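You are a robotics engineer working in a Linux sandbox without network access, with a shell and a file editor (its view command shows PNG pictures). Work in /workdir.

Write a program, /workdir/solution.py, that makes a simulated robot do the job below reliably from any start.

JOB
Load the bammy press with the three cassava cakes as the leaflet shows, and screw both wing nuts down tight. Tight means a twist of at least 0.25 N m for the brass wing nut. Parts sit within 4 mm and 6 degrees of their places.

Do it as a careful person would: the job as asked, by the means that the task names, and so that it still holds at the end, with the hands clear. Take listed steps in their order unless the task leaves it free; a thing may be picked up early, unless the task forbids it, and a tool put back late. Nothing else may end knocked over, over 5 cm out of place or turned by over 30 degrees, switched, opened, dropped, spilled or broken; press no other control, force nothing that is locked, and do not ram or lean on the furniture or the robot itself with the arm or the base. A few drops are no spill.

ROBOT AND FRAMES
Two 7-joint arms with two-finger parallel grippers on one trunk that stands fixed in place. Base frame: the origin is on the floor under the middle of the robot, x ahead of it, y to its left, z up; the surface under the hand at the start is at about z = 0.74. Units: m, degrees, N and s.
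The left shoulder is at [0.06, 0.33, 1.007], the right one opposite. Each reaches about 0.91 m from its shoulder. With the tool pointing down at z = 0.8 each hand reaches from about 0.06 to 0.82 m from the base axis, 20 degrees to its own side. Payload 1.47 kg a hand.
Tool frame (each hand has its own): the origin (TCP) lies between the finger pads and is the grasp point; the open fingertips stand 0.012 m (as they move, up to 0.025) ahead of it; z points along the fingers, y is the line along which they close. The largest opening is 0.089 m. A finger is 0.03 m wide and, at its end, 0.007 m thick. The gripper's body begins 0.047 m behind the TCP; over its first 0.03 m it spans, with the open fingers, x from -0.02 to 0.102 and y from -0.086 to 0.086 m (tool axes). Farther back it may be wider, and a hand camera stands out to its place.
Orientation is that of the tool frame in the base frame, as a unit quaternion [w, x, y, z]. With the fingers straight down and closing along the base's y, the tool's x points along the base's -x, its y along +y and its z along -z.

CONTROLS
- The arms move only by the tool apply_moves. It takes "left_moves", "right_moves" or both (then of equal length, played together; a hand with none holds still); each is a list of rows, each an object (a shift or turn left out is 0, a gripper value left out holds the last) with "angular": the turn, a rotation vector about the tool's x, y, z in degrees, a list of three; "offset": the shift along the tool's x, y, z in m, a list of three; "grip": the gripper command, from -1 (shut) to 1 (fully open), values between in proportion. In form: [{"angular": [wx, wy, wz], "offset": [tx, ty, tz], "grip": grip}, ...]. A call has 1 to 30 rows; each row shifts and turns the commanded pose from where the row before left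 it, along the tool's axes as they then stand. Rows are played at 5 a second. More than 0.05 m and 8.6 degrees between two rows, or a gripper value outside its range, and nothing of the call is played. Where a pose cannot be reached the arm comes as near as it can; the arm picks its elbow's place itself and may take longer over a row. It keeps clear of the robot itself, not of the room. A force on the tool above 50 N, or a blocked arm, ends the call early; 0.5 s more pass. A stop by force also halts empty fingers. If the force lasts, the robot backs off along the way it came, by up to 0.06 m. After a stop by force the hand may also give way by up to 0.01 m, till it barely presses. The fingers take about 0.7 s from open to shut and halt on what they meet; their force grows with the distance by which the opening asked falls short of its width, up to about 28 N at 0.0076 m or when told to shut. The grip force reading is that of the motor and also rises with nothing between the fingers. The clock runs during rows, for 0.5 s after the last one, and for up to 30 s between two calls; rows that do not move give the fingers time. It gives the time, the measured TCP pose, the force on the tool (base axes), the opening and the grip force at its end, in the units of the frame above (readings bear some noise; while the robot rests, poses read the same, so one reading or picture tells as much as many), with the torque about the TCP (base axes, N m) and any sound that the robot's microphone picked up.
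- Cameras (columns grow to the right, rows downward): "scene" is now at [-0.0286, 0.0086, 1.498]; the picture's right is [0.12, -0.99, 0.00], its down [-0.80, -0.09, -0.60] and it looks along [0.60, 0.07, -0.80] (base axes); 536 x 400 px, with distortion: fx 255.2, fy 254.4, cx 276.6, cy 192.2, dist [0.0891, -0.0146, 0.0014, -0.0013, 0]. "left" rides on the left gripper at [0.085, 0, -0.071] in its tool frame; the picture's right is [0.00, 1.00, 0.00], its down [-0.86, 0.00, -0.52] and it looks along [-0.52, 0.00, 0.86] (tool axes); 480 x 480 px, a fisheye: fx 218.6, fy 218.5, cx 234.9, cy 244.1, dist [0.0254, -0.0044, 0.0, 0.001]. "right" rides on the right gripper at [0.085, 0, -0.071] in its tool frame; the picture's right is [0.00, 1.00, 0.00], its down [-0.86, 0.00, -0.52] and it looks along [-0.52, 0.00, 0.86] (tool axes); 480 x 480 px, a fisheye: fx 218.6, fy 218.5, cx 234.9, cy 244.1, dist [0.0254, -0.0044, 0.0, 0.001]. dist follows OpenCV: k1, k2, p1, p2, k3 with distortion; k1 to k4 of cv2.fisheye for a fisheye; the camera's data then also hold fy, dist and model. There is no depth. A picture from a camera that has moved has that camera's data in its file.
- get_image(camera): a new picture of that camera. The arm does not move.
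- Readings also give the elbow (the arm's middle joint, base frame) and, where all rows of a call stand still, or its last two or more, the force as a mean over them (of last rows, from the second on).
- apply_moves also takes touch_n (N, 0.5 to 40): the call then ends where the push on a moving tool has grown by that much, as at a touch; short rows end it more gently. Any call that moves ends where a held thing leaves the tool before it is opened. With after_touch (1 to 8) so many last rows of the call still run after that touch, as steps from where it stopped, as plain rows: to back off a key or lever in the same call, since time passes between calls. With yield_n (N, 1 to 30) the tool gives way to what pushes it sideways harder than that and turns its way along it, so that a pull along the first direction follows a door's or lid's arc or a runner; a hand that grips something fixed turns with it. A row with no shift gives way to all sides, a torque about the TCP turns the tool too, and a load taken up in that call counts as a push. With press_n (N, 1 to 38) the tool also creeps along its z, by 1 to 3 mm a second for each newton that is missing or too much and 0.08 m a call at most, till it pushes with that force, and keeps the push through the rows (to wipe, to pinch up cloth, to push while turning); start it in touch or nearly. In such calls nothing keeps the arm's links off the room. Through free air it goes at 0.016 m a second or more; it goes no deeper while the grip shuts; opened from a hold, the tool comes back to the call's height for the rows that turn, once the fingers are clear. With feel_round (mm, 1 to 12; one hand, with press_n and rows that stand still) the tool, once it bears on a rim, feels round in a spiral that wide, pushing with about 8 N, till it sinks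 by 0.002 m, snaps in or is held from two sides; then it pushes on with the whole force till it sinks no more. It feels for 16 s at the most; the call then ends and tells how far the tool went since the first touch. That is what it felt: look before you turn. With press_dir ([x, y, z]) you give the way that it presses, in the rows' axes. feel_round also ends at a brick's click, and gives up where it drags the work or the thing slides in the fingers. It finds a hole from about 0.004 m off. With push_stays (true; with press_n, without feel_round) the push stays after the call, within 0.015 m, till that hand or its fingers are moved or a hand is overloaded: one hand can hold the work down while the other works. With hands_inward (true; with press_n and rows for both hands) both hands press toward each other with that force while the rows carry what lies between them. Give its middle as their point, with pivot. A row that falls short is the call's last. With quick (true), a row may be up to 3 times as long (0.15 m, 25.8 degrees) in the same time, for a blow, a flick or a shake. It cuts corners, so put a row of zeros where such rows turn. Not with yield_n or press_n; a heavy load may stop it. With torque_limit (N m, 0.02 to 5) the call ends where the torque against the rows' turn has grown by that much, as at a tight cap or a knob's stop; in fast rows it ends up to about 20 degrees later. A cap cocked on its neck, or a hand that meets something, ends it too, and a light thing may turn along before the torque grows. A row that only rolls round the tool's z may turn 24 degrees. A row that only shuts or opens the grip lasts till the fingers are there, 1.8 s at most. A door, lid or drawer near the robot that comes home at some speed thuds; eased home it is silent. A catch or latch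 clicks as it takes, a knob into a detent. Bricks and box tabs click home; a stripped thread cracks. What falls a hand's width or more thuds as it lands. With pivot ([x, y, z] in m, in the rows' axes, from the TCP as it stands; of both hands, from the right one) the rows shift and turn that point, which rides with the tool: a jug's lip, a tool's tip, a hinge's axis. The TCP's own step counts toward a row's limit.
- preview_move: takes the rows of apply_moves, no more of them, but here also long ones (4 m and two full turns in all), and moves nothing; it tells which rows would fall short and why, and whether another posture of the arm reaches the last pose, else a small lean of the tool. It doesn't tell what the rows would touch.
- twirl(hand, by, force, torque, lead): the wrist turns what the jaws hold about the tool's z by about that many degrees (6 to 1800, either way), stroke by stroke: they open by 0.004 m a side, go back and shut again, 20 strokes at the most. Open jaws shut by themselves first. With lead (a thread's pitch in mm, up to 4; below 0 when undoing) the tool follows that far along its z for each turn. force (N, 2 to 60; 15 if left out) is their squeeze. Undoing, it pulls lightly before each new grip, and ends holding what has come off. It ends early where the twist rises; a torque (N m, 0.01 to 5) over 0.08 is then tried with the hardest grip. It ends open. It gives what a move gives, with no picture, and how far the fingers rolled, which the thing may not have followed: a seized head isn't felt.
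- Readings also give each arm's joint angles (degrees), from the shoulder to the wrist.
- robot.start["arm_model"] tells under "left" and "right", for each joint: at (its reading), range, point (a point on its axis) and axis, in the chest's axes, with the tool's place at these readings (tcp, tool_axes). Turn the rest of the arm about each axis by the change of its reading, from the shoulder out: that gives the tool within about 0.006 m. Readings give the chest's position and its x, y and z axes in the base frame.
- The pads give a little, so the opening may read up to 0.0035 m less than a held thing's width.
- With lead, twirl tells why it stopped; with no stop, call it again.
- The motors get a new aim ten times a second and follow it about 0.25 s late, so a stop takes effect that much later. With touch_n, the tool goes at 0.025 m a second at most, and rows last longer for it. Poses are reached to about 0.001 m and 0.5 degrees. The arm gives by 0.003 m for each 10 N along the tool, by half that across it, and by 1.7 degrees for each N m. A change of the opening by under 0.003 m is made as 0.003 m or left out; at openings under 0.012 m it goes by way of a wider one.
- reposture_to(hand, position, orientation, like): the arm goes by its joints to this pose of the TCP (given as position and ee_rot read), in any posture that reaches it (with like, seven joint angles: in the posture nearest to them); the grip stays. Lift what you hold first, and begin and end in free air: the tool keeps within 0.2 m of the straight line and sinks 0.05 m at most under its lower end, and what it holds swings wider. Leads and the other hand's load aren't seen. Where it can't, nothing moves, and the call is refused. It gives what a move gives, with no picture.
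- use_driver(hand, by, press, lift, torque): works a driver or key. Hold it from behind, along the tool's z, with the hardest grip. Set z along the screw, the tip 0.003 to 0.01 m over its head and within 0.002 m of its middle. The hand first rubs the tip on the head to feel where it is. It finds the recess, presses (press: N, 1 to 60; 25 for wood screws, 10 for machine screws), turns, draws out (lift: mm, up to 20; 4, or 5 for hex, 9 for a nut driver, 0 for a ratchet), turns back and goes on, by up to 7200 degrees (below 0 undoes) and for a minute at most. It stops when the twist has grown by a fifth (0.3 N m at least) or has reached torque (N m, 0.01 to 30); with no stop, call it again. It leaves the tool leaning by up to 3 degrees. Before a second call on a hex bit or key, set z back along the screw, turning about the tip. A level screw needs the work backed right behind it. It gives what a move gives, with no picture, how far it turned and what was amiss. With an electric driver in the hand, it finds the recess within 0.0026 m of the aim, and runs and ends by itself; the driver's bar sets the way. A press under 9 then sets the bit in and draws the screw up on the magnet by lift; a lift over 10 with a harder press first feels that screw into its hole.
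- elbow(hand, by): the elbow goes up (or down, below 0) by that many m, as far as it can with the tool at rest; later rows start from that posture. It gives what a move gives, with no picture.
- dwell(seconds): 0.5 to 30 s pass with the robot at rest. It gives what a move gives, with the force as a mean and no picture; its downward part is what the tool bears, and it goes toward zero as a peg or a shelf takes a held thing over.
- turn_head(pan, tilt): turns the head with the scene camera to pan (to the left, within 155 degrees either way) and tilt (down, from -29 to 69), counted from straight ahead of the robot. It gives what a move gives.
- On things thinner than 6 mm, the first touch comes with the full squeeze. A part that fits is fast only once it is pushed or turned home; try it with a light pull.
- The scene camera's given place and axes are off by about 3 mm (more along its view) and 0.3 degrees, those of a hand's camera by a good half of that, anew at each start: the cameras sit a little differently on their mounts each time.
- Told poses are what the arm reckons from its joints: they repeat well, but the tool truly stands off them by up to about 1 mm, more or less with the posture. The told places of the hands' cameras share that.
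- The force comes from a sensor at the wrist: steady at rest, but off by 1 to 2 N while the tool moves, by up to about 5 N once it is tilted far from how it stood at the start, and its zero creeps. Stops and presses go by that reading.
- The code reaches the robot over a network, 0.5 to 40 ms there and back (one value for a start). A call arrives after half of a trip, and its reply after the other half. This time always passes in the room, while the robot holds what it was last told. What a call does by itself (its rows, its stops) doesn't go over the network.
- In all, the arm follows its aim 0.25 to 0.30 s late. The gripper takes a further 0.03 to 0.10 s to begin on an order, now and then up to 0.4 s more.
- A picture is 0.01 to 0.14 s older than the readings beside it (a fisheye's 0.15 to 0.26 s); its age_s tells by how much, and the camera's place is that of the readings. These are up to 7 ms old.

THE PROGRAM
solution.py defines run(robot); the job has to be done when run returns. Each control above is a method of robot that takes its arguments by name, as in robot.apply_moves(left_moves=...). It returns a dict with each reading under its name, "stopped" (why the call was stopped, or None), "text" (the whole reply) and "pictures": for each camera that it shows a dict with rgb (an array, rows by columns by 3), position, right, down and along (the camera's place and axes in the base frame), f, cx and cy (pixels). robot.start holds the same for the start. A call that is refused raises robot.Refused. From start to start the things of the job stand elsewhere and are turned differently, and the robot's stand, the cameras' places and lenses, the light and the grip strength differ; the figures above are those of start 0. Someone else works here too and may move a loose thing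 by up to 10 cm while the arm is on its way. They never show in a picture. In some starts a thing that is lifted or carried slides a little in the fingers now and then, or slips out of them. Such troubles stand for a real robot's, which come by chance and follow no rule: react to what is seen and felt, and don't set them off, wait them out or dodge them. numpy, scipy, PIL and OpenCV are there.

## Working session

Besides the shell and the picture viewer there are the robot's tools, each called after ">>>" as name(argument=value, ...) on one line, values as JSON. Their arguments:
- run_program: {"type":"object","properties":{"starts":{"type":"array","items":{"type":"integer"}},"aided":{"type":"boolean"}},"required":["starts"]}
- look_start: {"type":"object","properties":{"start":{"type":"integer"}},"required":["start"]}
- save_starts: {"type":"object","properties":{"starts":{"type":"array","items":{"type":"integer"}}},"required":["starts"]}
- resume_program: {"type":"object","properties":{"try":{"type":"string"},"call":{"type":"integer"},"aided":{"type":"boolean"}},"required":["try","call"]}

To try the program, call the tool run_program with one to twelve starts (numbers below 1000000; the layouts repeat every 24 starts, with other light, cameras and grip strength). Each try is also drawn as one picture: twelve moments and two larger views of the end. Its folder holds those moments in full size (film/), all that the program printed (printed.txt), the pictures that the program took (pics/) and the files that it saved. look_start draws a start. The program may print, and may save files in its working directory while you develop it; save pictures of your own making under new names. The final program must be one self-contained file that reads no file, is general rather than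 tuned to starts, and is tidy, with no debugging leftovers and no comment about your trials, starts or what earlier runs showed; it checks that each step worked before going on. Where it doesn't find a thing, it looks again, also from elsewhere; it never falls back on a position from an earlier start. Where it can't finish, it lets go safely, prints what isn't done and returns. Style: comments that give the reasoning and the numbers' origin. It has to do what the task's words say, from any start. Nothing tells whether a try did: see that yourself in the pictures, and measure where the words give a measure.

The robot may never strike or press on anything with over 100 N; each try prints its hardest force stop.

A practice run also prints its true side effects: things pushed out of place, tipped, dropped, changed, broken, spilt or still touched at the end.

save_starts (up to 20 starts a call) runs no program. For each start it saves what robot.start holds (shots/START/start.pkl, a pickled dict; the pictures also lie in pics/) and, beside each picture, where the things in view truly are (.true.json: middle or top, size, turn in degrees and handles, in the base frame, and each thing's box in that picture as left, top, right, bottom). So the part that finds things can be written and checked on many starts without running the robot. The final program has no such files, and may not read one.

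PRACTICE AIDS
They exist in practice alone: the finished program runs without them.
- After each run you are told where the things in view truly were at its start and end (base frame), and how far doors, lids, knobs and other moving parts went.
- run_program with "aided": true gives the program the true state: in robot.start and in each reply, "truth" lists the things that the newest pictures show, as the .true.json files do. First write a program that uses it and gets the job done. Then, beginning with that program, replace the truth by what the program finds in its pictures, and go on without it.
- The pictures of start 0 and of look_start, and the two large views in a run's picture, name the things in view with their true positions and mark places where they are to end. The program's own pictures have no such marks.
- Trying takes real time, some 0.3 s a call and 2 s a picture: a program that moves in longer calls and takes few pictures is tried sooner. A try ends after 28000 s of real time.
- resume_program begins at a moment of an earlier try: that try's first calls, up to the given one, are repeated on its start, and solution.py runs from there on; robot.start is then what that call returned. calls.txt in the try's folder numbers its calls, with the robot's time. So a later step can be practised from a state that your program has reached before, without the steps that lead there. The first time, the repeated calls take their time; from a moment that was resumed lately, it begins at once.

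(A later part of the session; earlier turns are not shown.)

>>> run_program(starts=[72,73,75,77,78,79,80,81,83,84,85,86], aided=true)

```text
start 72: the program ran to its end; ended at 1155 s after 871 calls; force stops 1, the hardest at 50 N; side effects: none; picture: runs/020_start72/film.png
truly, at the start (base frame, m): drip pan middle [0.484, 0.473, 0.749], turned -19.0 degrees; pierced ring middle [0.731, 0.635, 0.759], turned 31.0 degrees; cassava cake middle [0.485, -0.184, 0.763], turned -124.0 degrees; wooden plunger middle [0.41, 0.026, 0.763], turned 43.0 degrees; pierced ring middle [0.731, 0.406, 0.759], turned -16.0 degrees; cassava cake middle [0.363, -0.275, 0.751], turned -43.0 degrees; wooden plunger middle [0.69, -0.141, 0.763], turned 129.0 degrees; pierced ring middle [0.503, 0.205, 0.759], turned 124.0 degrees; cassava cake middle [0.735, -0.341, 0.751], turned 23.0 degrees; wooden plunger middle [0.61, -0.407, 0.763], turned -11.0 degrees; press bar middle [0.699, 0.102, 0.751], turned -90.0 degrees; brass wing nut middle [0.723, 0.491, 0.752], turned -34.0 degrees; brass wing nut middle [0.798, -0.079, 0.752], turned -146.0 degrees; cassava board middle [0.471, -0.192, 0.746], turned -111.0 degrees
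truly, at the end (base frame, m): drip pan middle [0.589, 0.119, 0.779], turned -90.0 degrees; pierced ring middle [0.588, 0.044, 0.793], turned 105.0 degrees; wooden plunger middle [0.587, 0.196, 0.819], turned 102.0 degrees; pierced ring middle [0.589, 0.196, 0.793], turned -33.0 degrees; wooden plunger middle [0.588, 0.121, 0.819], turned -105.0 degrees; pierced ring middle [0.589, 0.12, 0.793], turned 32.0 degrees; wooden plunger middle [0.587, 0.044, 0.819], turned 18.0 degrees; press bar middle [0.589, 0.12, 0.853], turned -90.0 degrees; brass wing nut middle [0.588, 0.268, 0.876], turned 84.0 degrees; brass wing nut middle [0.588, -0.028, 0.876], turned 33.0 degrees; cassava board middle [0.471, -0.192, 0.746], turned -111.0 degrees
The press is loaded and both wing nuts are tight.
real time 1765 pictures 136

start 73: the program ran to its end; ended at 978 s after 679 calls; force stops 0; side effects: none; picture: runs/020_start73/film.png
truly, at the start (base frame, m): drip pan middle [0.585, 0.39, 0.749], turned 82.0 degrees; pierced ring middle [0.725, 0.614, 0.759], turned -43.0 degrees; cassava cake middle [0.775, -0.106, 0.751], turned 117.0 degrees; wooden plunger middle [0.708, -0.403, 0.763], turned 81.0 degrees; pierced ring middle [0.776, 0.465, 0.759], turned 56.0 degrees; cassava cake middle [0.462, 0.035, 0.751], turned -8.0 degrees; wooden plunger middle [0.638, -0.315, 0.763], turned -8.0 degrees; pierced ring middle [0.359, 0.252, 0.759], turned 174.0 degrees; cassava cake middle [0.632, -0.198, 0.751], turned 47.0 degrees; wooden plunger middle [0.519, -0.453, 0.763], turned -17.0 degrees; press bar middle [0.77, 0.18, 0.751], turned -80.0 degrees; brass wing nut middle [0.478, 0.165, 0.752], turned 105.0 degrees; brass wing nut middle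 [0.364, 0.022, 0.752], turned 63.0 degrees; cassava board middle [0.538, -0.265, 0.746], turned -90.0 degrees
truly, at the end (base frame, m): drip pan middle [0.589, 0.071, 0.779], turned 90.0 degrees; pierced ring middle [0.588, 0.071, 0.793], turned -121.0 degrees; wooden plunger middle [0.588, 0.07, 0.819], turned -161.0 degrees; pierced ring middle [0.588, -0.004, 0.793], turned 161.0 degrees; wooden plunger middle [0.59, 0.146, 0.819], turned -127.0 degrees; pierced ring middle [0.59, 0.146, 0.793], turned 24.0 degrees; wooden plunger middle [0.588, -0.004, 0.819], turned 12.0 degrees; press bar middle [0.589, 0.07, 0.853], turned -90.0 degrees; brass wing nut middle [0.588, 0.218, 0.876], turned 176.0 degrees; brass wing nut middle [0.588, -0.078, 0.876], turned 161.0 degrees; cassava board middle [0.538, -0.265, 0.746], turned -90.0 degrees
Trying again: the ring is not where it was.
Trying again: the plunger is not where it was.
The press is loaded and both wing nuts are tight.
real time 1560 pictures 97

start 75: the program ran to its end; ended at 1066 s after 768 calls; force stops 1, the hardest at 50 N; side effects: none; picture: runs/020_start75/film.png
truly, at the start (base frame, m): drip pan middle [0.599, 0.325, 0.749], turned -160.0 degrees; pierced ring middle [0.888, 0.346, 0.759], turned 172.0 degrees; cassava cake middle [0.676, -0.39, 0.751], turned -57.0 degrees; wooden plunger middle [0.576, -0.28, 0.763], turned -25.0 degrees; pierced ring middle [0.549, 0.523, 0.759], turned -44.0 degrees; cassava cake middle [0.523, -0.424, 0.758], turned -103.0 degrees; wooden plunger middle [0.467, 0.031, 0.763], turned 112.0 degrees; pierced ring middle [0.446, 0.147, 0.759], turned 55.0 degrees; cassava cake middle [0.487, -0.245, 0.763], turned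 -166.0 degrees; wooden plunger middle [0.763, -0.367, 0.763], turned 45.0 degrees; press bar middle [0.733, 0.02, 0.751], turned 103.0 degrees; brass wing nut middle [0.768, 0.251, 0.752], turned -13.0 degrees; brass wing nut middle [0.722, -0.221, 0.752], turned 135.0 degrees
truly, at the end (base frame, m): drip pan middle [0.589, 0.02, 0.779], turned 90.0 degrees; pierced ring middle [0.589, -0.056, 0.793], turned -81.0 degrees; wooden plunger middle [0.589, 0.022, 0.819], turned -10.0 degrees; pierced ring middle [0.589, 0.096, 0.793], turned -75.0 degrees; wooden plunger middle [0.589, 0.097, 0.819], turned 111.0 degrees; pierced ring middle [0.589, 0.02, 0.793], turned -78.0 degrees; wooden plunger middle [0.589, -0.055, 0.819], turned 74.0 degrees; press bar middle [0.589, 0.019, 0.853], turned 90.0 degrees; brass wing nut middle [0.588, 0.168, 0.876], turned 16.0 degrees; brass wing nut middle [0.588, -0.128, 0.876], turned -122.0 degrees; cassava board middle [0.469, -0.331, 0.746], turned -92.0 degrees
Trying again: the fingers did not get round the ring.
Trying again: the right arm did not get where it was sent (stopped in row 3 (right hand): the held thing left the tool; the commanded pose is now the measured one).
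Trying again: the plunger is not where it was.
The press is loaded and both wing nuts are tight.
real time 1567 pictures 110

start 77: the program ran to its end; ended at 886 s after 628 calls; force stops 0; side effects: none; picture: runs/020_start77/film.png
truly, at the start (base frame, m): drip pan middle [0.352, 0.256, 0.749], turned 70.0 degrees; pierced ring middle [0.565, 0.582, 0.759], turned 15.0 degrees; cassava cake middle [0.398, -0.232, 0.751], turned 64.0 degrees; wooden plunger middle [0.479, 0.228, 0.763], turned -79.0 degrees; pierced ring middle [0.56, 0.449, 0.759], turned 84.0 degrees; cassava cake middle [0.543, -0.287, 0.751], turned 24.0 degrees; wooden plunger middle [0.838, -0.128, 0.763], turned 26.0 degrees; pierced ring middle [0.679, 0.492, 0.759], turned 64.0 degrees; cassava cake middle [0.638, 0.005, 0.751], turned -144.0 degrees; wooden plunger middle [0.728, -0.151, 0.763], turned 67.0 degrees; press bar middle [0.757, 0.271, 0.751], turned -90.0 degrees; brass wing nut middle [0.469, 0.605, 0.752], turned -123.0 degrees; brass wing nut middle [0.729, 0.043, 0.752], turned 55.0 degrees; cassava board middle [0.46, -0.132, 0.746], turned -85.0 degrees
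truly, at the end (base frame, m): drip pan middle [0.588, 0.22, 0.779], turned 90.0 degrees; pierced ring middle [0.589, 0.296, 0.793], turned -166.0 degrees; wooden plunger middle [0.589, 0.295, 0.819], turned -21.0 degrees; pierced ring middle [0.588, 0.144, 0.793], turned -142.0 degrees; wooden plunger middle [0.588, 0.221, 0.819], turned 86.0 degrees; pierced ring middle [0.588, 0.22, 0.793], turned 35.0 degrees; wooden plunger middle [0.589, 0.143, 0.819], turned -55.0 degrees; press bar middle [0.589, 0.221, 0.853], turned -90.0 degrees; brass wing nut middle [0.588, 0.368, 0.876], turned -96.0 degrees; brass wing nut middle [0.588, 0.072, 0.876], turned 63.0 degrees
The press is loaded and both wing nuts are tight.
real time 1398 pictures 95

start 78: the program ran to its end; ended at 1000 s after 811 calls; force stops 0; side effects: none; picture: runs/020_start78/film.png
truly, at the start (base frame, m): drip pan middle [0.377, 0.502, 0.749], turned 160.0 degrees; pierced ring middle [0.714, 0.693, 0.759], turned 168.0 degrees; cassava cake middle [0.59, -0.23, 0.763], turned -101.0 degrees; wooden plunger middle [0.705, 0.067, 0.763], turned -113.0 degrees; pierced ring middle [0.756, 0.554, 0.759], turned 37.0 degrees; cassava cake middle [0.805, -0.072, 0.751], turned 30.0 degrees; wooden plunger middle [0.361, -0.012, 0.763], turned 46.0 degrees; pierced ring middle [0.796, 0.385, 0.759], turned 92.0 degrees; cassava cake middle [0.489, -0.287, 0.757], turned 165.0 degrees; wooden plunger middle [0.685, -0.286, 0.763], turned -140.0 degrees; press bar middle [0.71, 0.287, 0.751], turned -88.0 degrees; brass wing nut middle [0.372, 0.27, 0.752], turned -146.0 degrees; brass wing nut middle [0.428, 0.123, 0.752], turned 91.0 degrees; cassava board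 middle [0.559, -0.152, 0.746], turned -95.0 degrees
truly, at the end (base frame, m): drip pan middle [0.589, 0.22, 0.779], turned 90.0 degrees; pierced ring middle [0.589, 0.296, 0.793], turned 49.0 degrees; wooden plunger middle [0.59, 0.221, 0.819], turned -55.0 degrees; pierced ring middle [0.59, 0.22, 0.793], turned -23.0 degrees; wooden plunger middle [0.589, 0.298, 0.819], turned 119.0 degrees; pierced ring middle [0.59, 0.144, 0.793], turned -178.0 degrees; wooden plunger middle [0.59, 0.143, 0.819], turned 101.0 degrees; press bar middle [0.594, 0.219, 0.871], turned -92.0 degrees; brass wing nut middle [0.372, 0.27, 0.752], turned -146.0 degrees; brass wing nut middle [0.428, 0.123, 0.752], turned 91.0 degrees
Trying again: there is no free spot for the bar.
Trying again: there is no free spot for the bar.
Trying again: there is no free spot for the bar.
Trying again: there is no free spot for the bar.
Trying again: there is no free spot for the bar.
Trying again: there is no free spot for the bar.
Trying again: there is no free spot for the bar.
Trying again: there is no free spot for the bar.
Trying again: there is no free spot for the bar.
Trying again: there is no free spot for the bar.
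Trying again: there is no free spot for the bar.
Trying again: there is no free spot for the bar.
Not finished, as no bar could be put in its place. Still to be put in: bar, nut, nut.
real time 1694 pictures 163

start 79: the program ran to its end; ended at 939 s after 677 calls; force stops 0; side effects: none; picture: runs/020_start79/film.png
truly, at the start (base frame, m): drip pan middle [0.378, 0.271, 0.749], turned -92.0 degrees; pierced ring middle [0.81, 0.59, 0.759], turned -153.0 degrees; cassava cake middle [0.487, -0.004, 0.751], turned -42.0 degrees; wooden plunger middle [0.811, -0.083, 0.763], turned 95.0 degrees; pierced ring middle [0.559, 0.369, 0.759], turned 58.0 degrees; cassava cake middle [0.755, -0.322, 0.751], turned 23.0 degrees; wooden plunger middle [0.659, -0.327, 0.763], turned -66.0 degrees; pierced ring middle [0.723, 0.308, 0.759], turned -141.0 degrees; cassava cake middle [0.591, -0.233, 0.759], turned -5.0 degrees; wooden plunger middle [0.337, -0.14, 0.763], turned -61.0 degrees; press bar middle [0.71, 0.078, 0.751], turned -81.0 degrees; brass wing nut middle [0.701, 0.393, 0.752], turned -134.0 degrees; brass wing nut middle [0.66, -0.145, 0.752], turned 18.0 degrees; cassava board middle [0.537, -0.218, 0.746], turned -90.0 degrees
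truly, at the end (base frame, m): drip pan middle [0.587, 0.12, 0.779], turned -90.0 degrees; pierced ring middle [0.587, 0.044, 0.793], turned -79.0 degrees; wooden plunger middle [0.587, 0.118, 0.819], turned -27.0 degrees; pierced ring middle [0.588, 0.195, 0.793], turned -60.0 degrees; wooden plunger middle [0.588, 0.045, 0.819], turned 75.0 degrees; pierced ring middle [0.588, 0.119, 0.793], turned -111.0 degrees; wooden plunger middle [0.589, 0.194, 0.819], turned -60.0 degrees; press bar middle [0.588, 0.12, 0.853], turned -90.0 degrees; brass wing nut middle [0.588, 0.268, 0.876], turned -99.0 degrees; brass wing nut middle [0.588, -0.028, 0.876], turned 112.0 degrees; cassava board middle [0.537, -0.218, 0.746], turned -90.0 degrees
Trying again: the ring is not seen to sit in its place.
Trying again: the cake is not where it was.
The press is loaded and both wing nuts are tight.
real time 1378 pictures 104

start 80: the program ran to its end; ended at 1025 s after 725 calls; force stops 0; side effects: none; picture: runs/020_start80/film.png
truly, at the start (base frame, m): drip pan middle [0.38, 0.365, 0.749], turned -81.0 degrees; pierced ring middle [0.743, 0.257, 0.759], turned 178.0 degrees; cassava cake middle [0.403, -0.192, 0.763], turned -71.0 degrees; wooden plunger middle [0.837, -0.271, 0.763], turned -173.0 degrees; pierced ring middle [0.53, 0.393, 0.759], turned -75.0 degrees; cassava cake middle [0.502, 0.013, 0.751], turned -61.0 degrees; wooden plunger middle [0.378, 0.062, 0.763], turned -178.0 degrees; pierced ring middle [0.647, 0.317, 0.759], turned -158.0 degrees; cassava cake middle [0.653, -0.426, 0.751], turned 145.0 degrees; wooden plunger middle [0.751, -0.358, 0.763], turned 145.0 degrees; press bar middle [0.799, -0.029, 0.751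], turned 87.0 degrees; brass wing nut middle [0.703, 0.458, 0.752], turned -46.0 degrees; brass wing nut middle [0.701, -0.144, 0.752], turned 153.0 degrees; cassava board middle [0.468, -0.257, 0.746], turned -67.0 degrees
truly, at the end (base frame, m): drip pan middle [0.588, 0.071, 0.779], turned -91.0 degrees; pierced ring middle [0.587, 0.07, 0.793], turned 162.0 degrees; wooden plunger middle [0.587, -0.005, 0.819], turned -98.0 degrees; pierced ring middle [0.587, -0.005, 0.793], turned 33.0 degrees; wooden plunger middle [0.589, 0.146, 0.819], turned 60.0 degrees; pierced ring middle [0.589, 0.146, 0.793], turned 66.0 degrees; wooden plunger middle [0.586, 0.07, 0.819], turned -96.0 degrees; press bar middle [0.588, 0.07, 0.853], turned 90.0 degrees; brass wing nut middle [0.588, 0.218, 0.876], turned 26.0 degrees; brass wing nut middle [0.588, -0.078, 0.876], turned -94.0 degrees; cassava board middle [0.468, -0.257, 0.746], turned -67.0 degrees
Trying again: the left arm did not get where it was sent (stopped in row 8 (left hand): the held thing left the tool; the commanded pose is now the measured one).
Trying again: the left arm did not get where it was sent (stopped in row 15 (left hand): the held thing left the tool; the commanded pose is now the measured one).
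Trying again: the bar is not where it was.
Trying again: the nut has slipped out.
The press is loaded and both wing nuts are tight.
real time 1505 pictures 106

start 81: the program ran to its end; ended at 1066 s after 766 calls; force stops 0; side effects: none; picture: runs/020_start81/film.png
truly, at the start (base frame, m): drip pan middle [0.54, 0.501, 0.749], turned 59.0 degrees; pierced ring middle [0.79, 0.545, 0.759], turned 58.0 degrees; cassava cake middle [0.499, -0.12, 0.758], turned 32.0 degrees; wooden plunger middle [0.705, -0.305, 0.763], turned 100.0 degrees; pierced ring middle [0.724, 0.361, 0.759], turned -41.0 degrees; cassava cake middle [0.594, -0.163, 0.758], turned 33.0 degrees; wooden plunger middle [0.317, -0.145, 0.763], turned -51.0 degrees; pierced ring middle [0.412, 0.046, 0.759], turned -86.0 degrees; cassava cake middle [0.568, -0.392, 0.763], turned -170.0 degrees; wooden plunger middle [0.766, -0.108, 0.763], turned -73.0 degrees; press bar middle [0.738, 0.115, 0.751], turned -83.0 degrees; brass wing nut middle [0.585, 0.303, 0.752], turned 11.0 degrees; brass wing nut middle [0.74, -0.228, 0.752], turned 2.0 degrees; cassava board middle [0.538, -0.265, 0.746], turned -90.0 degrees
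truly, at the end (base frame, m): drip pan middle [0.588, 0.07, 0.779], turned 89.0 degrees; pierced ring middle [0.587, -0.006, 0.793], turned 164.0 degrees; wooden plunger middle [0.588, 0.071, 0.819], turned -140.0 degrees; pierced ring middle [0.589, 0.145, 0.793], turned 155.0 degrees; wooden plunger middle [0.59, 0.144, 0.819], turned -155.0 degrees; pierced ring middle [0.588, 0.07, 0.793], turned -88.0 degrees; wooden plunger middle [0.587, -0.005, 0.819], turned 3.0 degrees; press bar middle [0.589, 0.069, 0.853], turned -90.0 degrees; brass wing nut middle [0.588, 0.218, 0.876], turned -110.0 degrees; brass wing nut middle [0.588, -0.078, 0.876], turned 107.0 degrees; cassava board middle [0.538, -0.265, 0.746], turned -90.0 degrees
Trying again: the pan is not where it was.
The press is loaded and both wing nuts are tight.
real time 1579 pictures 116

start 83: the program ran to its end; ended at 881 s after 619 calls; force stops 0; side effects: none; picture: runs/020_start83/film.png
truly, at the start (base frame, m): drip pan middle [0.525, 0.368, 0.749], turned -4.0 degrees; pierced ring middle [0.8, 0.446, 0.759], turned 108.0 degrees; cassava cake middle [0.501, -0.325, 0.763], turned -12.0 degrees; wooden plunger middle [0.595, -0.179, 0.763], turned 153.0 degrees; pierced ring middle [0.54, 0.514, 0.759], turned -134.0 degrees; cassava cake middle [0.411, -0.282, 0.757], turned -25.0 degrees; wooden plunger middle [0.682, -0.234, 0.763], turned 163.0 degrees; pierced ring middle [0.456, 0.152, 0.759], turned -113.0 degrees; cassava cake middle [0.755, -0.302, 0.751], turned 94.0 degrees; wooden plunger middle [0.382, 0.051, 0.763], turned -32.0 degrees; press bar middle [0.746, 0.008, 0.751], turned 83.0 degrees; brass wing nut middle [0.744, 0.533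, 0.752], turned 36.0 degrees; brass wing nut middle [0.702, -0.375, 0.752], turned 68.0 degrees; cassava board middle [0.475, -0.209, 0.746], turned -92.0 degrees
truly, at the end (base frame, m): drip pan middle [0.589, 0.119, 0.779], turned -90.0 degrees; pierced ring middle [0.589, 0.044, 0.793], turned -161.0 degrees; wooden plunger middle [0.588, 0.121, 0.819], turned -87.0 degrees; pierced ring middle [0.59, 0.195, 0.793], turned -165.0 degrees; wooden plunger middle [0.589, 0.045, 0.819], turned 165.0 degrees; pierced ring middle [0.589, 0.12, 0.793], turned -113.0 degrees; wooden plunger middle [0.59, 0.195, 0.819], turned 28.0 degrees; press bar middle [0.588, 0.12, 0.853], turned 90.0 degrees; brass wing nut middle [0.588, 0.268, 0.876], turned 60.0 degrees; brass wing nut middle [0.588, -0.028, 0.876], turned 114.0 degrees; cassava board middle [0.475, -0.209, 0.746], turned -92.0 degrees
The press is loaded and both wing nuts are tight.
real time 1377 pictures 93

start 84: the program ran to its end; ended at 1408 s after 1005 calls; force stops 1, the hardest at 60 N; side effects: none; picture: runs/020_start84/film.png
truly, at the start (base frame, m): drip pan middle [0.373, 0.432, 0.749], turned -70.0 degrees; pierced ring middle [0.689, 0.318, 0.759], turned 160.0 degrees; cassava cake middle [0.593, -0.177, 0.759], turned -48.0 degrees; wooden plunger middle [0.748, -0.241, 0.763], turned 47.0 degrees; pierced ring middle [0.382, 0.149, 0.759], turned 28.0 degrees; cassava cake middle [0.448, -0.398, 0.751], turned -101.0 degrees; wooden plunger middle [0.639, -0.391, 0.763], turned -80.0 degrees; pierced ring middle [0.694, 0.427, 0.759], turned -35.0 degrees; cassava cake middle [0.637, -0.481, 0.751], turned 102.0 degrees; wooden plunger middle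 [0.337, -0.296, 0.763], turned 2.0 degrees; press bar middle [0.746, 0.0, 0.751], turned -110.0 degrees; brass wing nut middle [0.543, 0.442, 0.752], turned -34.0 degrees; brass wing nut middle [0.825, -0.377, 0.752], turned -45.0 degrees; cassava board middle [0.541, -0.303, 0.746], turned -89.0 degrees
truly, at the end (base frame, m): drip pan middle [0.589, 0.021, 0.779], turned -90.0 degrees; pierced ring middle [0.59, 0.02, 0.793], turned 143.0 degrees; wooden plunger middle [0.588, 0.098, 0.819], turned 55.0 degrees; pierced ring middle [0.589, -0.055, 0.793], turned -152.0 degrees; wooden plunger middle [0.589, -0.054, 0.819], turned -32.0 degrees; pierced ring middle [0.589, 0.097, 0.793], turned 145.0 degrees; wooden plunger middle [0.589, 0.021, 0.819], turned 8.0 degrees; press bar middle [0.589, 0.019, 0.853], turned 90.0 degrees; brass wing nut middle [0.588, 0.168, 0.876], turned 63.0 degrees; brass wing nut middle [0.588, -0.128, 0.876], turned 59.0 degrees; cassava board middle [0.54, -0.303, 0.746], turned -89.0 degrees
Trying again: the cake is not where it was.
Trying again: the right arm did not get where it was sent (stopped in row 12 (right hand): the force on the tool passed its limit at 60 N (the readings are from after the stop); the commanded pose is now the measured one).
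Trying again: the right arm did not get where it was sent (stopped in row 3 (right hand): the held thing left the tool; the commanded pose is now the measured one).
Trying again: the bar lies otherwise than was thought.
Trying again: the bar is not where it was.
Trying again: the fingers did not get round the bar.
Trying again: the bar is not where it was.
Trying again: the right arm did not get where it was sent (stopped in row 7 (right hand): the held thing left the tool; the commanded pose is now the measured one).
The press is loaded and both wing nuts are tight.
real time 2026 pictures 160

start 85: the program ran to its end; ended at 897 s after 642 calls; force stops 0; side effects: none; picture: runs/020_start85/film.png
truly, at the start (base frame, m): drip pan middle [0.366, 0.389, 0.749], turned -45.0 degrees; pierced ring middle [0.594, 0.399, 0.759], turned 50.0 degrees; cassava cake middle [0.48, 0.046, 0.751], turned 153.0 degrees; wooden plunger middle [0.655, -0.152, 0.763], turned 98.0 degrees; pierced ring middle [0.571, 0.513, 0.759], turned -163.0 degrees; cassava cake middle [0.745, -0.212, 0.751], turned -44.0 degrees; wooden plunger middle [0.635, -0.344, 0.763], turned -65.0 degrees; pierced ring middle [0.803, 0.396, 0.759], turned -68.0 degrees; cassava cake middle [0.452, -0.284, 0.751], turned -44.0 degrees; wooden plunger middle [0.806, -0.037, 0.763], turned -117.0 degrees; press bar middle [0.698, 0.074, 0.751], turned -83.0 degrees; brass wing nut middle [0.827, 0.181, 0.752], turned -87.0 degrees; brass wing nut middle [0.631, -0.268, 0.752], turned 127.0 degrees; cassava board middle [0.538, -0.215, 0.746], turned -90.0 degrees
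truly, at the end (base frame, m): drip pan middle [0.589, 0.119, 0.779], turned -90.0 degrees; pierced ring middle [0.588, 0.12, 0.793], turned 19.0 degrees; wooden plunger middle [0.588, 0.12, 0.819], turned -143.0 degrees; pierced ring middle [0.589, 0.195, 0.793], turned 167.0 degrees; wooden plunger middle [0.588, 0.045, 0.819], turned -52.0 degrees; pierced ring middle [0.588, 0.044, 0.793], turned 21.0 degrees; wooden plunger middle [0.589, 0.196, 0.819], turned -56.0 degrees; press bar middle [0.588, 0.12, 0.853], turned -90.0 degrees; brass wing nut middle [0.588, 0.268, 0.876], turned -101.0 degrees; brass wing nut middle [0.588, -0.028, 0.876], turned -123.0 degrees; cassava board middle [0.538, -0.215, 0.746], turned -90.0 degrees
The press is loaded and both wing nuts are tight.
real time 1321 pictures 98

start 86: the program ran to its end; ended at 861 s after 615 calls; force stops 0; side effects: none; picture: runs/020_start86/film.png
truly, at the start (base frame, m): drip pan middle [0.473, 0.503, 0.749], turned -116.0 degrees; pierced ring middle [0.821, 0.434, 0.759], turned 157.0 degrees; cassava cake middle [0.485, 0.091, 0.751], turned -88.0 degrees; wooden plunger middle [0.72, -0.198, 0.763], turned 146.0 degrees; pierced ring middle [0.474, 0.232, 0.759], turned 39.0 degrees; cassava cake middle [0.566, -0.34, 0.763], turned -116.0 degrees; wooden plunger middle [0.717, -0.38, 0.763], turned 63.0 degrees; pierced ring middle [0.667, 0.529, 0.759], turned -34.0 degrees; cassava cake middle [0.723, -0.277, 0.751], turned 100.0 degrees; wooden plunger middle [0.324, -0.277, 0.763], turned -22.0 degrees; press bar middle [0.684, 0.102, 0.751], turned -88.0 degrees; brass wing nut middle [0.719, 0.306, 0.752], turned 156.0 degrees; brass wing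 nut middle [0.771, 0.07, 0.752], turned 113.0 degrees; cassava board middle [0.557, -0.235, 0.746], turned -84.0 degrees
truly, at the end (base frame, m): drip pan middle [0.588, 0.121, 0.779], turned -90.0 degrees; pierced ring middle [0.588, 0.046, 0.793], turned -99.0 degrees; wooden plunger middle [0.589, 0.121, 0.819], turned -93.0 degrees; pierced ring middle [0.589, 0.121, 0.793], turned 38.0 degrees; cassava cake middle [0.588, 0.046, 0.785], turned -101.0 degrees; wooden plunger middle [0.587, 0.045, 0.819], turned 79.0 degrees; pierced ring middle [0.588, 0.197, 0.793], turned 144.0 degrees; wooden plunger middle [0.589, 0.196, 0.819], turned -113.0 degrees; press bar middle [0.589, 0.119, 0.853], turned -90.0 degrees; brass wing nut middle [0.588, 0.268, 0.876], turned -145.0 degrees; brass wing nut middle [0.588, -0.028, 0.876], turned -180.0 degrees; cassava board middle [0.557, -0.235, 0.746], turned -84.0 degrees
Trying again: the left arm did not get where it was sent (stopped in row 9 (left hand): the held thing left the tool; the commanded pose is now the measured one).
The press is loaded and both wing nuts are tight.
real time 1299 pictures 91
```

```bash
cd /workdir; python dev/sum.py 020_start78 | grep -A3 " bar " | cut -c1-900; for s in 72 75 84; do python dev/sum.py 020_start$s | grep "####\|<\|z[1-9][0-9]" | cut -c1-750; done; grep -n "passed its limit\|50 N\|60 N" runs/020_start*/debug.txt | cut -c1-200
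```

```text
p87 bar [0.71 0.29] left  h0.85(-0.0,1.0,-3.6;-0.0,-0.0,-0.0 T-1.4,-1.3,0.7;0) z22.7 h0.77(0.0,1.0,-2.9;-0.0,0.0,-0.0 T-0.5,-2.2,4.8;6) z29.8 h0.88(0.9,0.2,-4.2;-0.0,4.3,-0.7 T-0.6,-3.9,7.8;6) z40.5 h0.83(-0.0,-0.0,0.3;0.0,0.0,-0.0 T-1.4,-3.6,12.0;3) z40.7 h0.84(-0.0,-0.2,0.2;0.0,0.0,-0.0 T-1.6,-4.2,11.4;3) z39.9 h0.79(-0.0,0.2,0.1;-0.0,0.0,-0.0 T-1.6,-3.5,10.7;3) z40.3 h0.71(0.1,-0.1,-1.2;-0.0,-0.0,0.0 T-1.8,-3.6,11.1;2) z41.1 h0.83(-0.1,0.4,1.5;-0.0,0.0,-0.0 T-1.9,-3.8,12.4;3) z40.2 h0.88(1.3,0.4,-5.2;-0.2,4.0,0.5 T-1.2,-3.5,10.4;2) z39.5 h0.65(0.3,-0.3,-2.4;0.0,-0.0,0.0 T-2.8,-3.4,15.8;5) z43.6 h0.57(0.1,0.1,-0.8;-0.0,0.0,0.0 T-3.1,-3.6,18.6;4) z43.5 h0.61(0.1,-0.1,-0.7;-0.0,-0.0,0.0 T-2.6,-3.7,18.6;4) z19.4 h0.88(-0.5,0.3,3.5;0.0,0.0,-0.0 T-3.5,-3.6,18.3;0) z15.9 h0.84(-0.1,-0.4,0.8;-0.0,0.0,0.0 T-2.2,-4.0,15.3;0) z39.1 h0.86(-0.3,-0.1,2.1;0.0,0.0,-0.0 T-3.1,-3.7,14.2;1) z41.3 h0.88(
##### 020_start72
p58 plunger [ 0.69 -0.14] right  h0.45(-0.0,-0.7,-2.0;0.0,-0.0,-0.0 T5.7,-0.8,0.1;1) z16.2 h0.59(0.0,-0.4,5.7;0.0,0.0,-0.0 T5.3,-0.7,-0.4;0) z16.2 h0.57(-0.0,-0.4,5.3;0.0,0.0,0.0 T4.4,-0.4,-0.2;0) z16.1 h0.50(-0.0,-0.1,6.5;0.0,0.0,0.0 T5.0,-0.5,-0.0;0) z16.1 h0.52(0.0,-0.2,5.7;0.0,0.0,-0.0 T4.8,-1.0,0.1;0) z16.2 h0.52(0.0,-0.1,6.1;0.0,0.0,-0.0 T5.0,-1.2,-0.2;0) z1.1 ?0.80(-0.1,-0.3) 
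p73 bar [0.7  0.1] left  h0.76(0.0,0.9,-3.4;-0.0,-0.0,-0.0 T-1.0,-0.4,1.5;0) z5.0 h0.78(0.0,1.1,-3.0;-0.0,-0.0,-0.0 T-0.9,-1.3,4.7;0) z42.8 h0.80(-0.0,0.1,-3.1;-0.0,0.0,0.0 T-1.1,-3.2,7.7;0) z46.1 h0.82(-0.0,0.3,-0.4;-0.0,0.0,0.0 T-0.9,-2.2,11.1;0) z46.3 h0.79(0.0,-0.5,2.0;0.0,0.0,0.0 T-0.9,-2.5,11.3;0) z37.3 h0.80(0.0,-0.0,-1.2;0.0,-0.0,-0.0 T-0.2,-2.4,9.0;0) z41.2 h0.71(-0.0,-0.1,0.3;0.0,0.0,0.0 T-0.8,-2.7,10.0;1) z40.5 h0.64(0.0,0.4,-1.9;-0.0,-0.0,-0.0 T-1.0,-2.1,9.4;2) z42.6 h0.82(-0.5,0.3,1.5;-0.1,-2.6,0.4 T-1.0,-2.4,11.1;2) z41.3 h0.77(-0.0,-0.1,-0.7;0.0,-0.0,0.0 T-0.5,-2.4,10.6;2) z41.7 h0.62(0.0,-0.3,0.7;0.0,-0.0,0.0 T-1.3,-2.2,11.3;2) z39.4 h0.75(0.1,0.1,1.8;-0.0,0.0,0.0 T-0.2,-2.1,10.6;0) z8.9 h0.75(0.1,-0.3,1.4;0.0,0.0,0.0 T-0.3,
p93 bar [0.69 0.12] left  h0.71(-0.0,0.2,-3.9;-0.0,-0.0,0.0 T-0.5,-1.6,1.5;0) z5.7 h0.81(0.0,1.0,-3.6;-0.0,0.0,-0.0 T-1.0,-1.1,5.3;0) z43.6 h0.79(0.0,0.6,-2.0;-0.0,0.0,0.0 T-1.0,-2.0,8.9;0) z45.9 h0.79(0.0,-0.0,-0.5;0.0,-0.0,-0.0 T-0.7,-2.7,10.8;0) z46.2 h0.80(-0.0,0.1,0.0;-0.0,0.0,-0.0 T-0.5,-3.2,11.1;0) z46.0 h0.78(0.0,-0.4,1.6;0.0,0.0,0.0 T-0.8,-3.5,11.0;1) z38.9 h0.79(0.0,0.1,-0.4;-0.0,0.0,0.0 T-1.6,-2.5,9.1;0) z45.0 h0.82(0.0,0.5,-1.1;-0.0,0.0,-0.0 T-0.9,-2.9,10.1;0) z46.1 h0.84(0.0,0.3,-1.8;-0.0,0.0,0.0 T-0.6,-2.9,11.1;0) z48.0 h0.83(-0.0,-0.3,0.9;0.0,0.0,0.0 T-0.7,-3.6,13.0;1) z47.0 h0.74(0.0,0.2,-1.0;-0.0,-0.0,0.0 T-0.8,-2.6,12.0;0) z47.8 h0.76(0.0,-0.6,2.6;0.0,0.0,0.0 T-0.9,-3.0,13.1;0) z45.4 h0.81(-0.0,-0.2,0.8;0.0,0.0,0.0 T-0.8,-
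##### 020_start75
p25 ring [0.45 0.15] left  <!!  the fingers did not get round the ring> <found ring [0.41 0.21 0.76] lean 0> 
p47 cake [ 0.68 -0.39] right  <!!  the right arm  ( 3  held thing left the tool> h0.78(0.0,-0.9,20.2;0.0,-0.0,0.0 T-0.1,-0.8,21.1;0) <found cake [ 0.68 -0.39  0.75] lean 0> 
p62 cake [ 0.65 -0.23] right  <gone plunger [ 0.58 -0.28  0.76] 0.55 10> <found plunger [ 0.57 -0.28  0.76] lean 0> z0.3 ?0.81(-1.0,0.2) 
p72 plunger [ 0.57 -0.28] right  <gone plunger [ 0.57 -0.28  0.76] 0.79 10> <found plunger [ 0.58 -0.28  0.76] lean 0> <!!  the plunger is not where it was> 
##### 020_start84
p43 cake [ 0.64 -0.48] right  <gone cake [ 0.64 -0.48  0.75] 0.08 2> <!!  the cake is not where it was> <found cake [ 0.68 -0.56  0.75] lean 0> 
p82 bar [ 0.7  -0.09] right  z9.4 h0.56(-0.1,-0.8,-2.5;0.0,-0.0,0.0 T1.4,-0.0,2.8;2) z6.8 h0.56(-0.1,-0.6,-2.8;0.0,-0.0,0.0 T1.9,-0.6,3.5;2) z38.7 h0.57(-0.1,-0.8,-3.1;0.0,0.0,0.0 T2.0,0.3,3.5;2) z38.0 z5.3 h0.67(-0.0,-0.1,-0.7;-0.0,-0.0,-0.0 T2.0,0.4,4.6;0) z6.1 h0.66(-0.0,-0.1,-0.6;-0.0,-0.0,-0.0 T2.0,1.5,5.3;0) z27.1 h0.78(0.3,0.3,-0.3;-0.1,1.6,0.5 T1.8,1.3,5.7;4) z38.4 h0.71(-0.1,-0.5,-1.8;0.0,0.0,0.0 T2.2,1.1,6.0;3) <!!  the right arm  ( 12  force on the tool passed its limit at 60 N (the readings are from> h0.06(0.1,0.1,1.3;-0.0,0.0,-0.0 T-10.8,8.4,7.1;4) <!!  the right arm  ( 3  held thing left the tool> ?0.10(-5.8,-1.9) <hunted ('0.39', array([511.84,  14.27, 803.99]), 'lean 31')> <searching bar [0.52 0.08 0.94]> <searching bar [ 0.
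p101 bar [ 0.48 -0.] left  m0.38(-13.0,-11.6,-56.0;0/59) m0.26(0.6,-3.1,-48.0;0/19) <!!  the bar lies otherwise than was thought> 
p103 bar [0.51 0.01] right  lean 42 cost 6.6 <gone bar [0.51 0.01 0.75] 0.25 6> <!!  the bar is not where it was> ?0.06(2.8,0.5) <hunted ('0.46', array([498.55,  20.71, 795.41]), 'lean 24')> <searching bar [0.52 0.08 0.94]> <found bar [0.5  0.02 0.75] lean 0> 
p107 bar [0.5  0.02] right  lean 49 cost 5.9 m0.33(0.7,-0.1,-48.0;0/19) m0.25(-1.3,-0.6,-47.0;0/21) <!!  the fingers did not get round the bar> ?0.10(3.1,0.8) <hunted ('0.61', array([510.5 ,  17.93, 790.56]), 'lean 18')> <hunted bar 508.9 15.0 801.0 yaw 29.0 lean 18 | err -1.1 -3.0 3.0 yaw -151 tilt 24> 
p116 bar [0.47 0.04] right  z8.2 h0.62(-0.1,-0.9,-3.1;0.0,0.0,0.0 T1.1,-0.4,3.0;2) z38.4 h0.80(-0.3,-0.3,-2.5;0.1,-1.1,-0.2 T0.6,1.0,6.0;1) z42.4 h0.19(0.1,1.3,0.9;-0.0,0.0,-0.0 T0.8,4.3,13.5;5) z36.0 h0.55(-0.5,2.7,17.8;-0.5,-12.3,1.0 T0.2,3.6,12.9;5) z35.9 h0.53(-0.5,2.5,18.8;-0.4,-13.1,0.8 T0.7,3.4,13.6;5) z36.2 h0.53(-0.5,2.7,16.5;-0.4,-12.3,1.6 T1.8,3.3,12.9;6) z35.9 h0.56(-0.5,2.8,16.4;-0.5,-11.6,1.3 T1.3,3.4,13.5;5) z41.4 h0.47(-0.1,3.2,15.7;-0.7,-8.9,1.4 T1.2,4.0,13.4;5) z41.5 h0.55(-0.1,3.2,13.2;-0.7,-7.4,1.5 T1.2,3.5,13.3;5) z40.0 h0.53(-0.4,2.6,16.2;-0.5,-10.8,0.9 T1.9,3.6,13.4;6) z37.3 h0.55(-0.6,2.5,16.4;-0.4,-11.7,1.0 T1.3,2.9,13.7;4) z25.9 h0.53(-0.3,2.2,19.5;-0.3,-13.2,1.1 T1.7,2.4,14.4;6) z35.5 h0.22(0.1,0.3,2.0;-0.0,0.0,-0
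p136 bar [0.47 0.04] left  <gone bar [0.47 0.04 0.75] 1.00 9> <found bar [0.46 0.03 0.75] lean 0> <!!  the bar is not where it was> 
p149 nut [ 0.65 -0.21] right  <!!  the right arm  ( 7  held thing left the tool> h0.00(0.0,0.0,-0.0;-0.0,-0.0,-0.0 T31.3,-26.6,61.7;0) <found nut [ 0.63 -0.28  0.75] lean 0> 
runs/020_start72/debug.txt:596:   STOPPED apply_moves #859 stopped in row 1 (right hand): the force on the tool passed its limit at 50 N (the readings are from after the stop); the commanded pose is n
runs/020_start75/debug.txt:415:   STOPPED apply_moves #649 stopped in row 1 (left hand): the force on the tool passed its limit at 50 N (the readings are from after the stop); the commanded pose is no
runs/020_start84/debug.txt:325:   STOPPED apply_moves #475 stopped in row 12 (right hand): the force on the tool passed its limit at 60 N (the readings are from after the stop); the commanded pose is 
runs/020_start84/debug.txt:326:!! TROUBLE the right arm did not get where it was sent (stopped in row 12 (right hand): the force on the tool passed its limit at 60 N (the readings are from after the s
```

```bash
cd /workdir; for s in 72 78 84; do awk '/== bar/{c++} c>=1' runs/020_start$s/debug.txt | grep "== \|held\|pic \|lowered\|align" | awk -v n=$([ $s = 84 ] && echo 17 || echo 10) 'NR<=n' | grep -v "examine" | cut -c1-140; done; cat dev/t4.py dev/show.py
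```

```text
== bar [0.7  0.1  0.74] left square lean 0 cost 0.4 403.1
      pic 76 take left #376 t=517
   held 0.95 seen-thought 0.0 0.4 -1.4 | -0.0 0.0 -0.0 | true-thought -0.6 -0.1 -0.7 tilt 0 w 34.0 sq 27.9
      pic 77 insert left #379 t=520
   held 0.76 seen-thought 0.0 0.9 -3.4 | -0.0 -0.0 -0.0 | true-thought -1.0 -0.4 1.5 tilt 0 w 34.0 sq 27.9
   align 0.61 59 [ 0.89 -0.  ]
   lowered #381 t 526 w 34.0 sq 27.5 F -0.6 0.2 -1.7 T -0.04 -0.03 -0.07 err -0.4 -0.1 5.0 | -0.0 -0.2 -0.2 stopped in row 21 (left hand): t
      pic 78 insert left #384 t=529
== bar [0.71 0.29 0.74] left square lean 0 cost 0.1 650.2
      pic 90 take left #478 t=670
   held 0.99 seen-thought -0.0 1.1 -0.9 | -0.0 0.0 -0.0 | true-thought -1.0 -0.4 -0.2 tilt 0 w 34.1 sq 28.1
      pic 91 insert left #481 t=674
   held 0.85 seen-thought -0.0 1.0 -3.6 | -0.0 -0.0 -0.0 | true-thought -1.4 -1.3 0.7 tilt 0 w 34.1 sq 28.5
   align 0.73 56 [ 0.4 -0. ]
   lowered #483 t 678 w 34.1 sq 27.6 F -0.4 -0.2 -1.2 T -0.03 -0.05 0.00 err 0.0 -0.0 22.7 | -0.3 -0.5 0.2 stopped in row 11 (left hand): th
      pic 92 insert left #486 t=680
== bar [0.75 0.   0.74] right  lean 24 cost 2.5 545.3
      pic 82 take right #412 t=563
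   held 0.92 seen-thought -0.3 -0.6 0.6 | -0.0 0.0 0.0 | true-thought 0.8 -0.9 0.3 tilt 0 w 34.0 sq 27.8
== bar [ 0.7  -0.09  0.74] right square lean 0 cost 0.1 570.6
      pic 85 take right #431 t=590
   held 0.95 seen-thought -0.0 -0.3 -1.5 | 0.0 -0.0 -0.0 | true-thought 1.0 -1.2 -0.4 tilt 0 w 34.0 sq 28.0
      pic 86 insert right #434 t=594
   held 0.82 seen-thought -0.5 -1.0 -1.8 | 0.3 -2.7 -0.1 | true-thought 1.2 -0.8 1.8 tilt 0 w 34.0 sq 27.8
   align 1.00 42 [0.16 0.  ]
   lowered #436 t 599 w 34.0 sq 27.8 F 0.3 -0.2 -1.3 T 0.06 0.05 0.02 err -0.7 -0.5 9.4 | 0.2 -0.2 0.0 stopped in row 18 (right hand): the f
      pic 87 insert right #439 t=602
   held 0.56 seen-thought -0.1 -0.8 -2.5 | 0.0 -0.0 0.0 | true-thought 1.4 -0.0 2.8 tilt 2 w 34.0 sq 27.8
   align 0.96 82 [0.3 0. ]
exec(open('/workdir/dev/lib.py').read())
# held looks: score and shift against the truth, for the new gauge
def dbg(*a): pass
class A: pass
def run(shape,runs,show=True):
  S=[]
  for r in runs:
    V=L[r]; first=None
    for n,v in enumerate(V):
        if 'held' not in v.log or v.log['held'][0]!=shape.name: continue
        if v.log['tag'] in('take',) or first is None or (v.log['tag']=='gauge' and V[n-1].log['tag']!='gauge'): first=v.log['held'][1]
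        held=first@turn(z=shape.round*(bearing(first[1,:2])-90))
        if v.log['last'][v.log['hand']+'_grasp_force']<.6: continue
        J=Job.__new__(Job); J.arm=A(); J.arm.pose=v.tool; J.arm.opening=v.opening; J.arm.squeeze=5; J.part=Thing(shape,np.eye(4)); J.load=Load(Hold(None,GRIPS[shape][0],None,0,True,0),held)
        out=[]
        def dbg_held(t,l,seen,fit,*a): out.extend([seen,fit.score])
        globals()['dbg_held']=dbg_held
        J.gauge(v); seen,sc=out; h=UP*shape.height/2
        t=[t for t in v.log['truth'] if NAMES.get(t['name'])==shape.name]
        tz=(carry(inverse(v.tool),min(t,key=lambda t:np.linalg.norm(t['centre']-v.tool[:3,3]))['centre'])-carry(held,h))[2]*1e3 if t else 0
        d=(carry(seen,h)-carry(held,h))*1e3; rot=np.linalg.norm(turn_between(seen,held))
        S.append('%.2f y%.1f z%.1f/%.1f'%(sc,d[1],d[2],tz)+(' R%.0f'%rot if rot>.5 else ''))
  print(shape.name,' | '.join(S))
L={r:load(r) for r in sys.argv[1:]}
for sh in STACK: run(sh,L)
exec(open('/workdir/dev/lib.py').read())
# show.py shape run:pic ... : crops round the thing as the program thought
name=sys.argv[1]; ims=[]; lab=[]; L={}
for a in sys.argv[2:]:
    run,ns=a.split(':'); V=L.setdefault(run,None) or load(run); L[run]=V
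    for n in map(int,ns.split(',')):
        v=V[n]; sh=SH[name]
        if 'held' in v.log: pose=v.tool@v.log['held'][1]; sh=sh.held
        else: pose=min([p for k,p,f in V[min(n+1,len(V)-1)].log['world']+v.log['world'] if k==name],key=lambda p:apart(p,v.tool))
        oth=[(SH[k],p) for k,p,f in v.log['world'] if k!=name]
        ims.append(overlay(v,[(sh,pose)],size=340,others=oth if 'held' not in v.log else ())); lab.append(f"{run[4:]} {n} {v.log['tag']}")
sheet(ims,labels=lab)
```

```bash
cd /workdir; cat dev/lib.py | head -90; python dev/show.py bar 020_start78:90,91 020_start72:77 020_start84:86
```

```text
import glob,pickle,json,sys,time
for f in sorted(glob.glob("/workdir/src/[a-g]_*.py")): exec(compile(open(f).read(),f,'exec'))
np.set_printoptions(linewidth=200,precision=4,suppress=True)
def tq(p,q): return frame(p,Rotation.from_quat([q[1],q[2],q[3],q[0]]).as_matrix())
def load(run,mounts={}):
    L=pickle.load(open(f'/workdir/runs/{run}/log.pkl','rb')); V=[]
    for l in L:
        h=l['hand']
        if 'png' in l['pic']: l['pic']['rgb']=cv2.imdecode(l['pic'].pop('png'),1)
        if 'last' in l: T=tq(l['last'][h+'_position'],l['last'][h+'_ee_rot']); w=l['last'][h+'_gripper_width']
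        else: T=tq(l['pos'],l['q']); w=l['w']
        B=l.get('bias',np.eye(4)); v=View(l['pic'],B@T,w,mounts.get(h,l.get('mount',np.zeros(6))),B); v.log=l; V.append(v)
    return V
def overlay(v,items,size=380,r=None,centre=None,others=()):
    pts=[]
    for shape,pose in items:
        for tr in traces(v,shape,pose,others): pts.append(v.project(carry(pose,tr[0])))
    pts=np.vstack(pts) if pts else np.array([[240.,240]])
    c=(pts.min(0)+pts.max(0))/2 if centre is None else np.array(centre,float)
    r=r or max(20,(pts.max(0)-pts.min(0)).max()/2+8); sc=size/(2*r)
    M=np.array([[sc,0,size/2-c[0]*sc],[0,sc,size/2-c[1]*sc]])
    im=cv2.warpAffine(v.image,M,(size,size),flags=cv2.INTER_CUBIC)
    im=(255*(np.clip(im,0,255)/255.)**.8).astype(np.uint8)[...,::-1].copy()
    for p in pts@M[:,:2].T+M[:,2]: cv2.circle(im,tuple((p*16).round().astype(int)),16,(255,0,255),-1,cv2.LINE_AA,4)
    return im
def sheet(ims,fn='/workdir/v/a.png',n=4,labels=None):
    ims=list(ims)
    if labels:
        for im,l in zip(ims,labels): cv2.putText(im,str(l),(4,16),0,.5,(0,255,255),1,cv2.LINE_AA)
    while len(ims)%n: ims.append(ims[0]*0)
    cv2.imwrite(fn,np.vstack([np.hstack(ims[i:i+n]) for i in range(0,len(ims),n)]))
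FLAT=[.01,.01,1e-6,1e-4,1e-4,5]
def resid(views,shape,pose,reach=3,others=()):
    out=[];w=[]
    for v in views:
        for tr in traces(v,shape,pose,others):
            px,n,c=seek(v,pose,tr,reach); out.append(((px-v.project(carry(pose,tr[0])))*n).sum(1)); w.append(c)
    return np.concatenate(out),np.concatenate(w)
def dimfit(make,p0,cases,step=.5,rounds=4,spread=FLAT,fixed={}):
    p=dict(p0); cases=[list(c) for c in cases]
    def cost(p,refit=False):
        sh=make(**p,**fixed); tot=0;n=0
        for c in cases:
            f=Fit(c[0],sh,c[1],c[2] if len(c)>2 else spread,(3,2) if refit else (2,))
            if refit: c[1]=f.pose
            r,w=resid(c[0],sh,f.pose); w=w**2/(w**2+64); tot+=(1-w/(1+(r/.6)**2)).sum(); n+=len(w)
        return tot/n
    best=cost(p,True); print('start',best)
    for it in range(rounds):
        for k in p:
            for sg in(1,-1):
                imp=False
                for _ in range(8):
                    q=dict(p); q[k]+=sg*step; c=cost(q)
                    if c<best: best=c;p=q;imp=True
                    else: break
                if imp: break
        best=cost(p,True); step*=.6
    print(make.__name__,round(best,3),{k:round(v,2) for k,v in p.items()})
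    return p,cases
NAMES={'drip pan':'pan','pierced ring':'ring','cassava cake':'cake','wooden plunger':'plunger','press bar':'bar','brass wing nut':'nut','cassava board':'board','leaflet':'leaflet'}
def truths(V):
    T={}
    for v in V:
        for t in v.log['truth'] or []:
            if t['name'] in NAMES: T[(t['name'],tuple(np.round(t['centre'],2)))]=t
    out=[]
    for t in T.values():
        if not any(o[0]==NAMES[t['name']] and np.linalg.norm(o[1][:2,3]-t['centre'][:2])<.01 for o in out):
            out.append((NAMES[t['name']],standing(*t['centre'][:2],t['centre'][2]-t['size'][2]/2,t['yaw']),t['tilt']))
    return out
def dbg(*a): print(*a)
SH={s.name:s for s in COUNT}
def compare(W,T):
    out=[]
    for t in W.things:
        c=[(np.linalg.norm(t.middle[:2]-q[:2,3]),q,tilt) for k,q,tilt in T if k==t.shape.name]
        if not c: out.append('%s(%.3f,%.3f)'%(t.shape.name,*t.pose[:2,3])); continue
        d,q,tilt=min(c,key=lambda e:e[0]); dz=t.middle[2]-q[2,3]-t.shape.height/2
        out.append('%s %.1f'%(t.shape.name[:3],d*1e3)+(' z%+.0f'%(dz*1e3) if abs(dz)>.0015 else '')+(' tilt %.0f/%d'%(lean(t.pose),tilt) if tilt or lean(t.pose)>1 else ''))
    return ', '.join(out)+' MISSING '*any(len(W.of(s))<n for s,n in COUNT.items())+' '.join(s.name for s,n in COUNT.items() if len(W.of(s))<n)
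```

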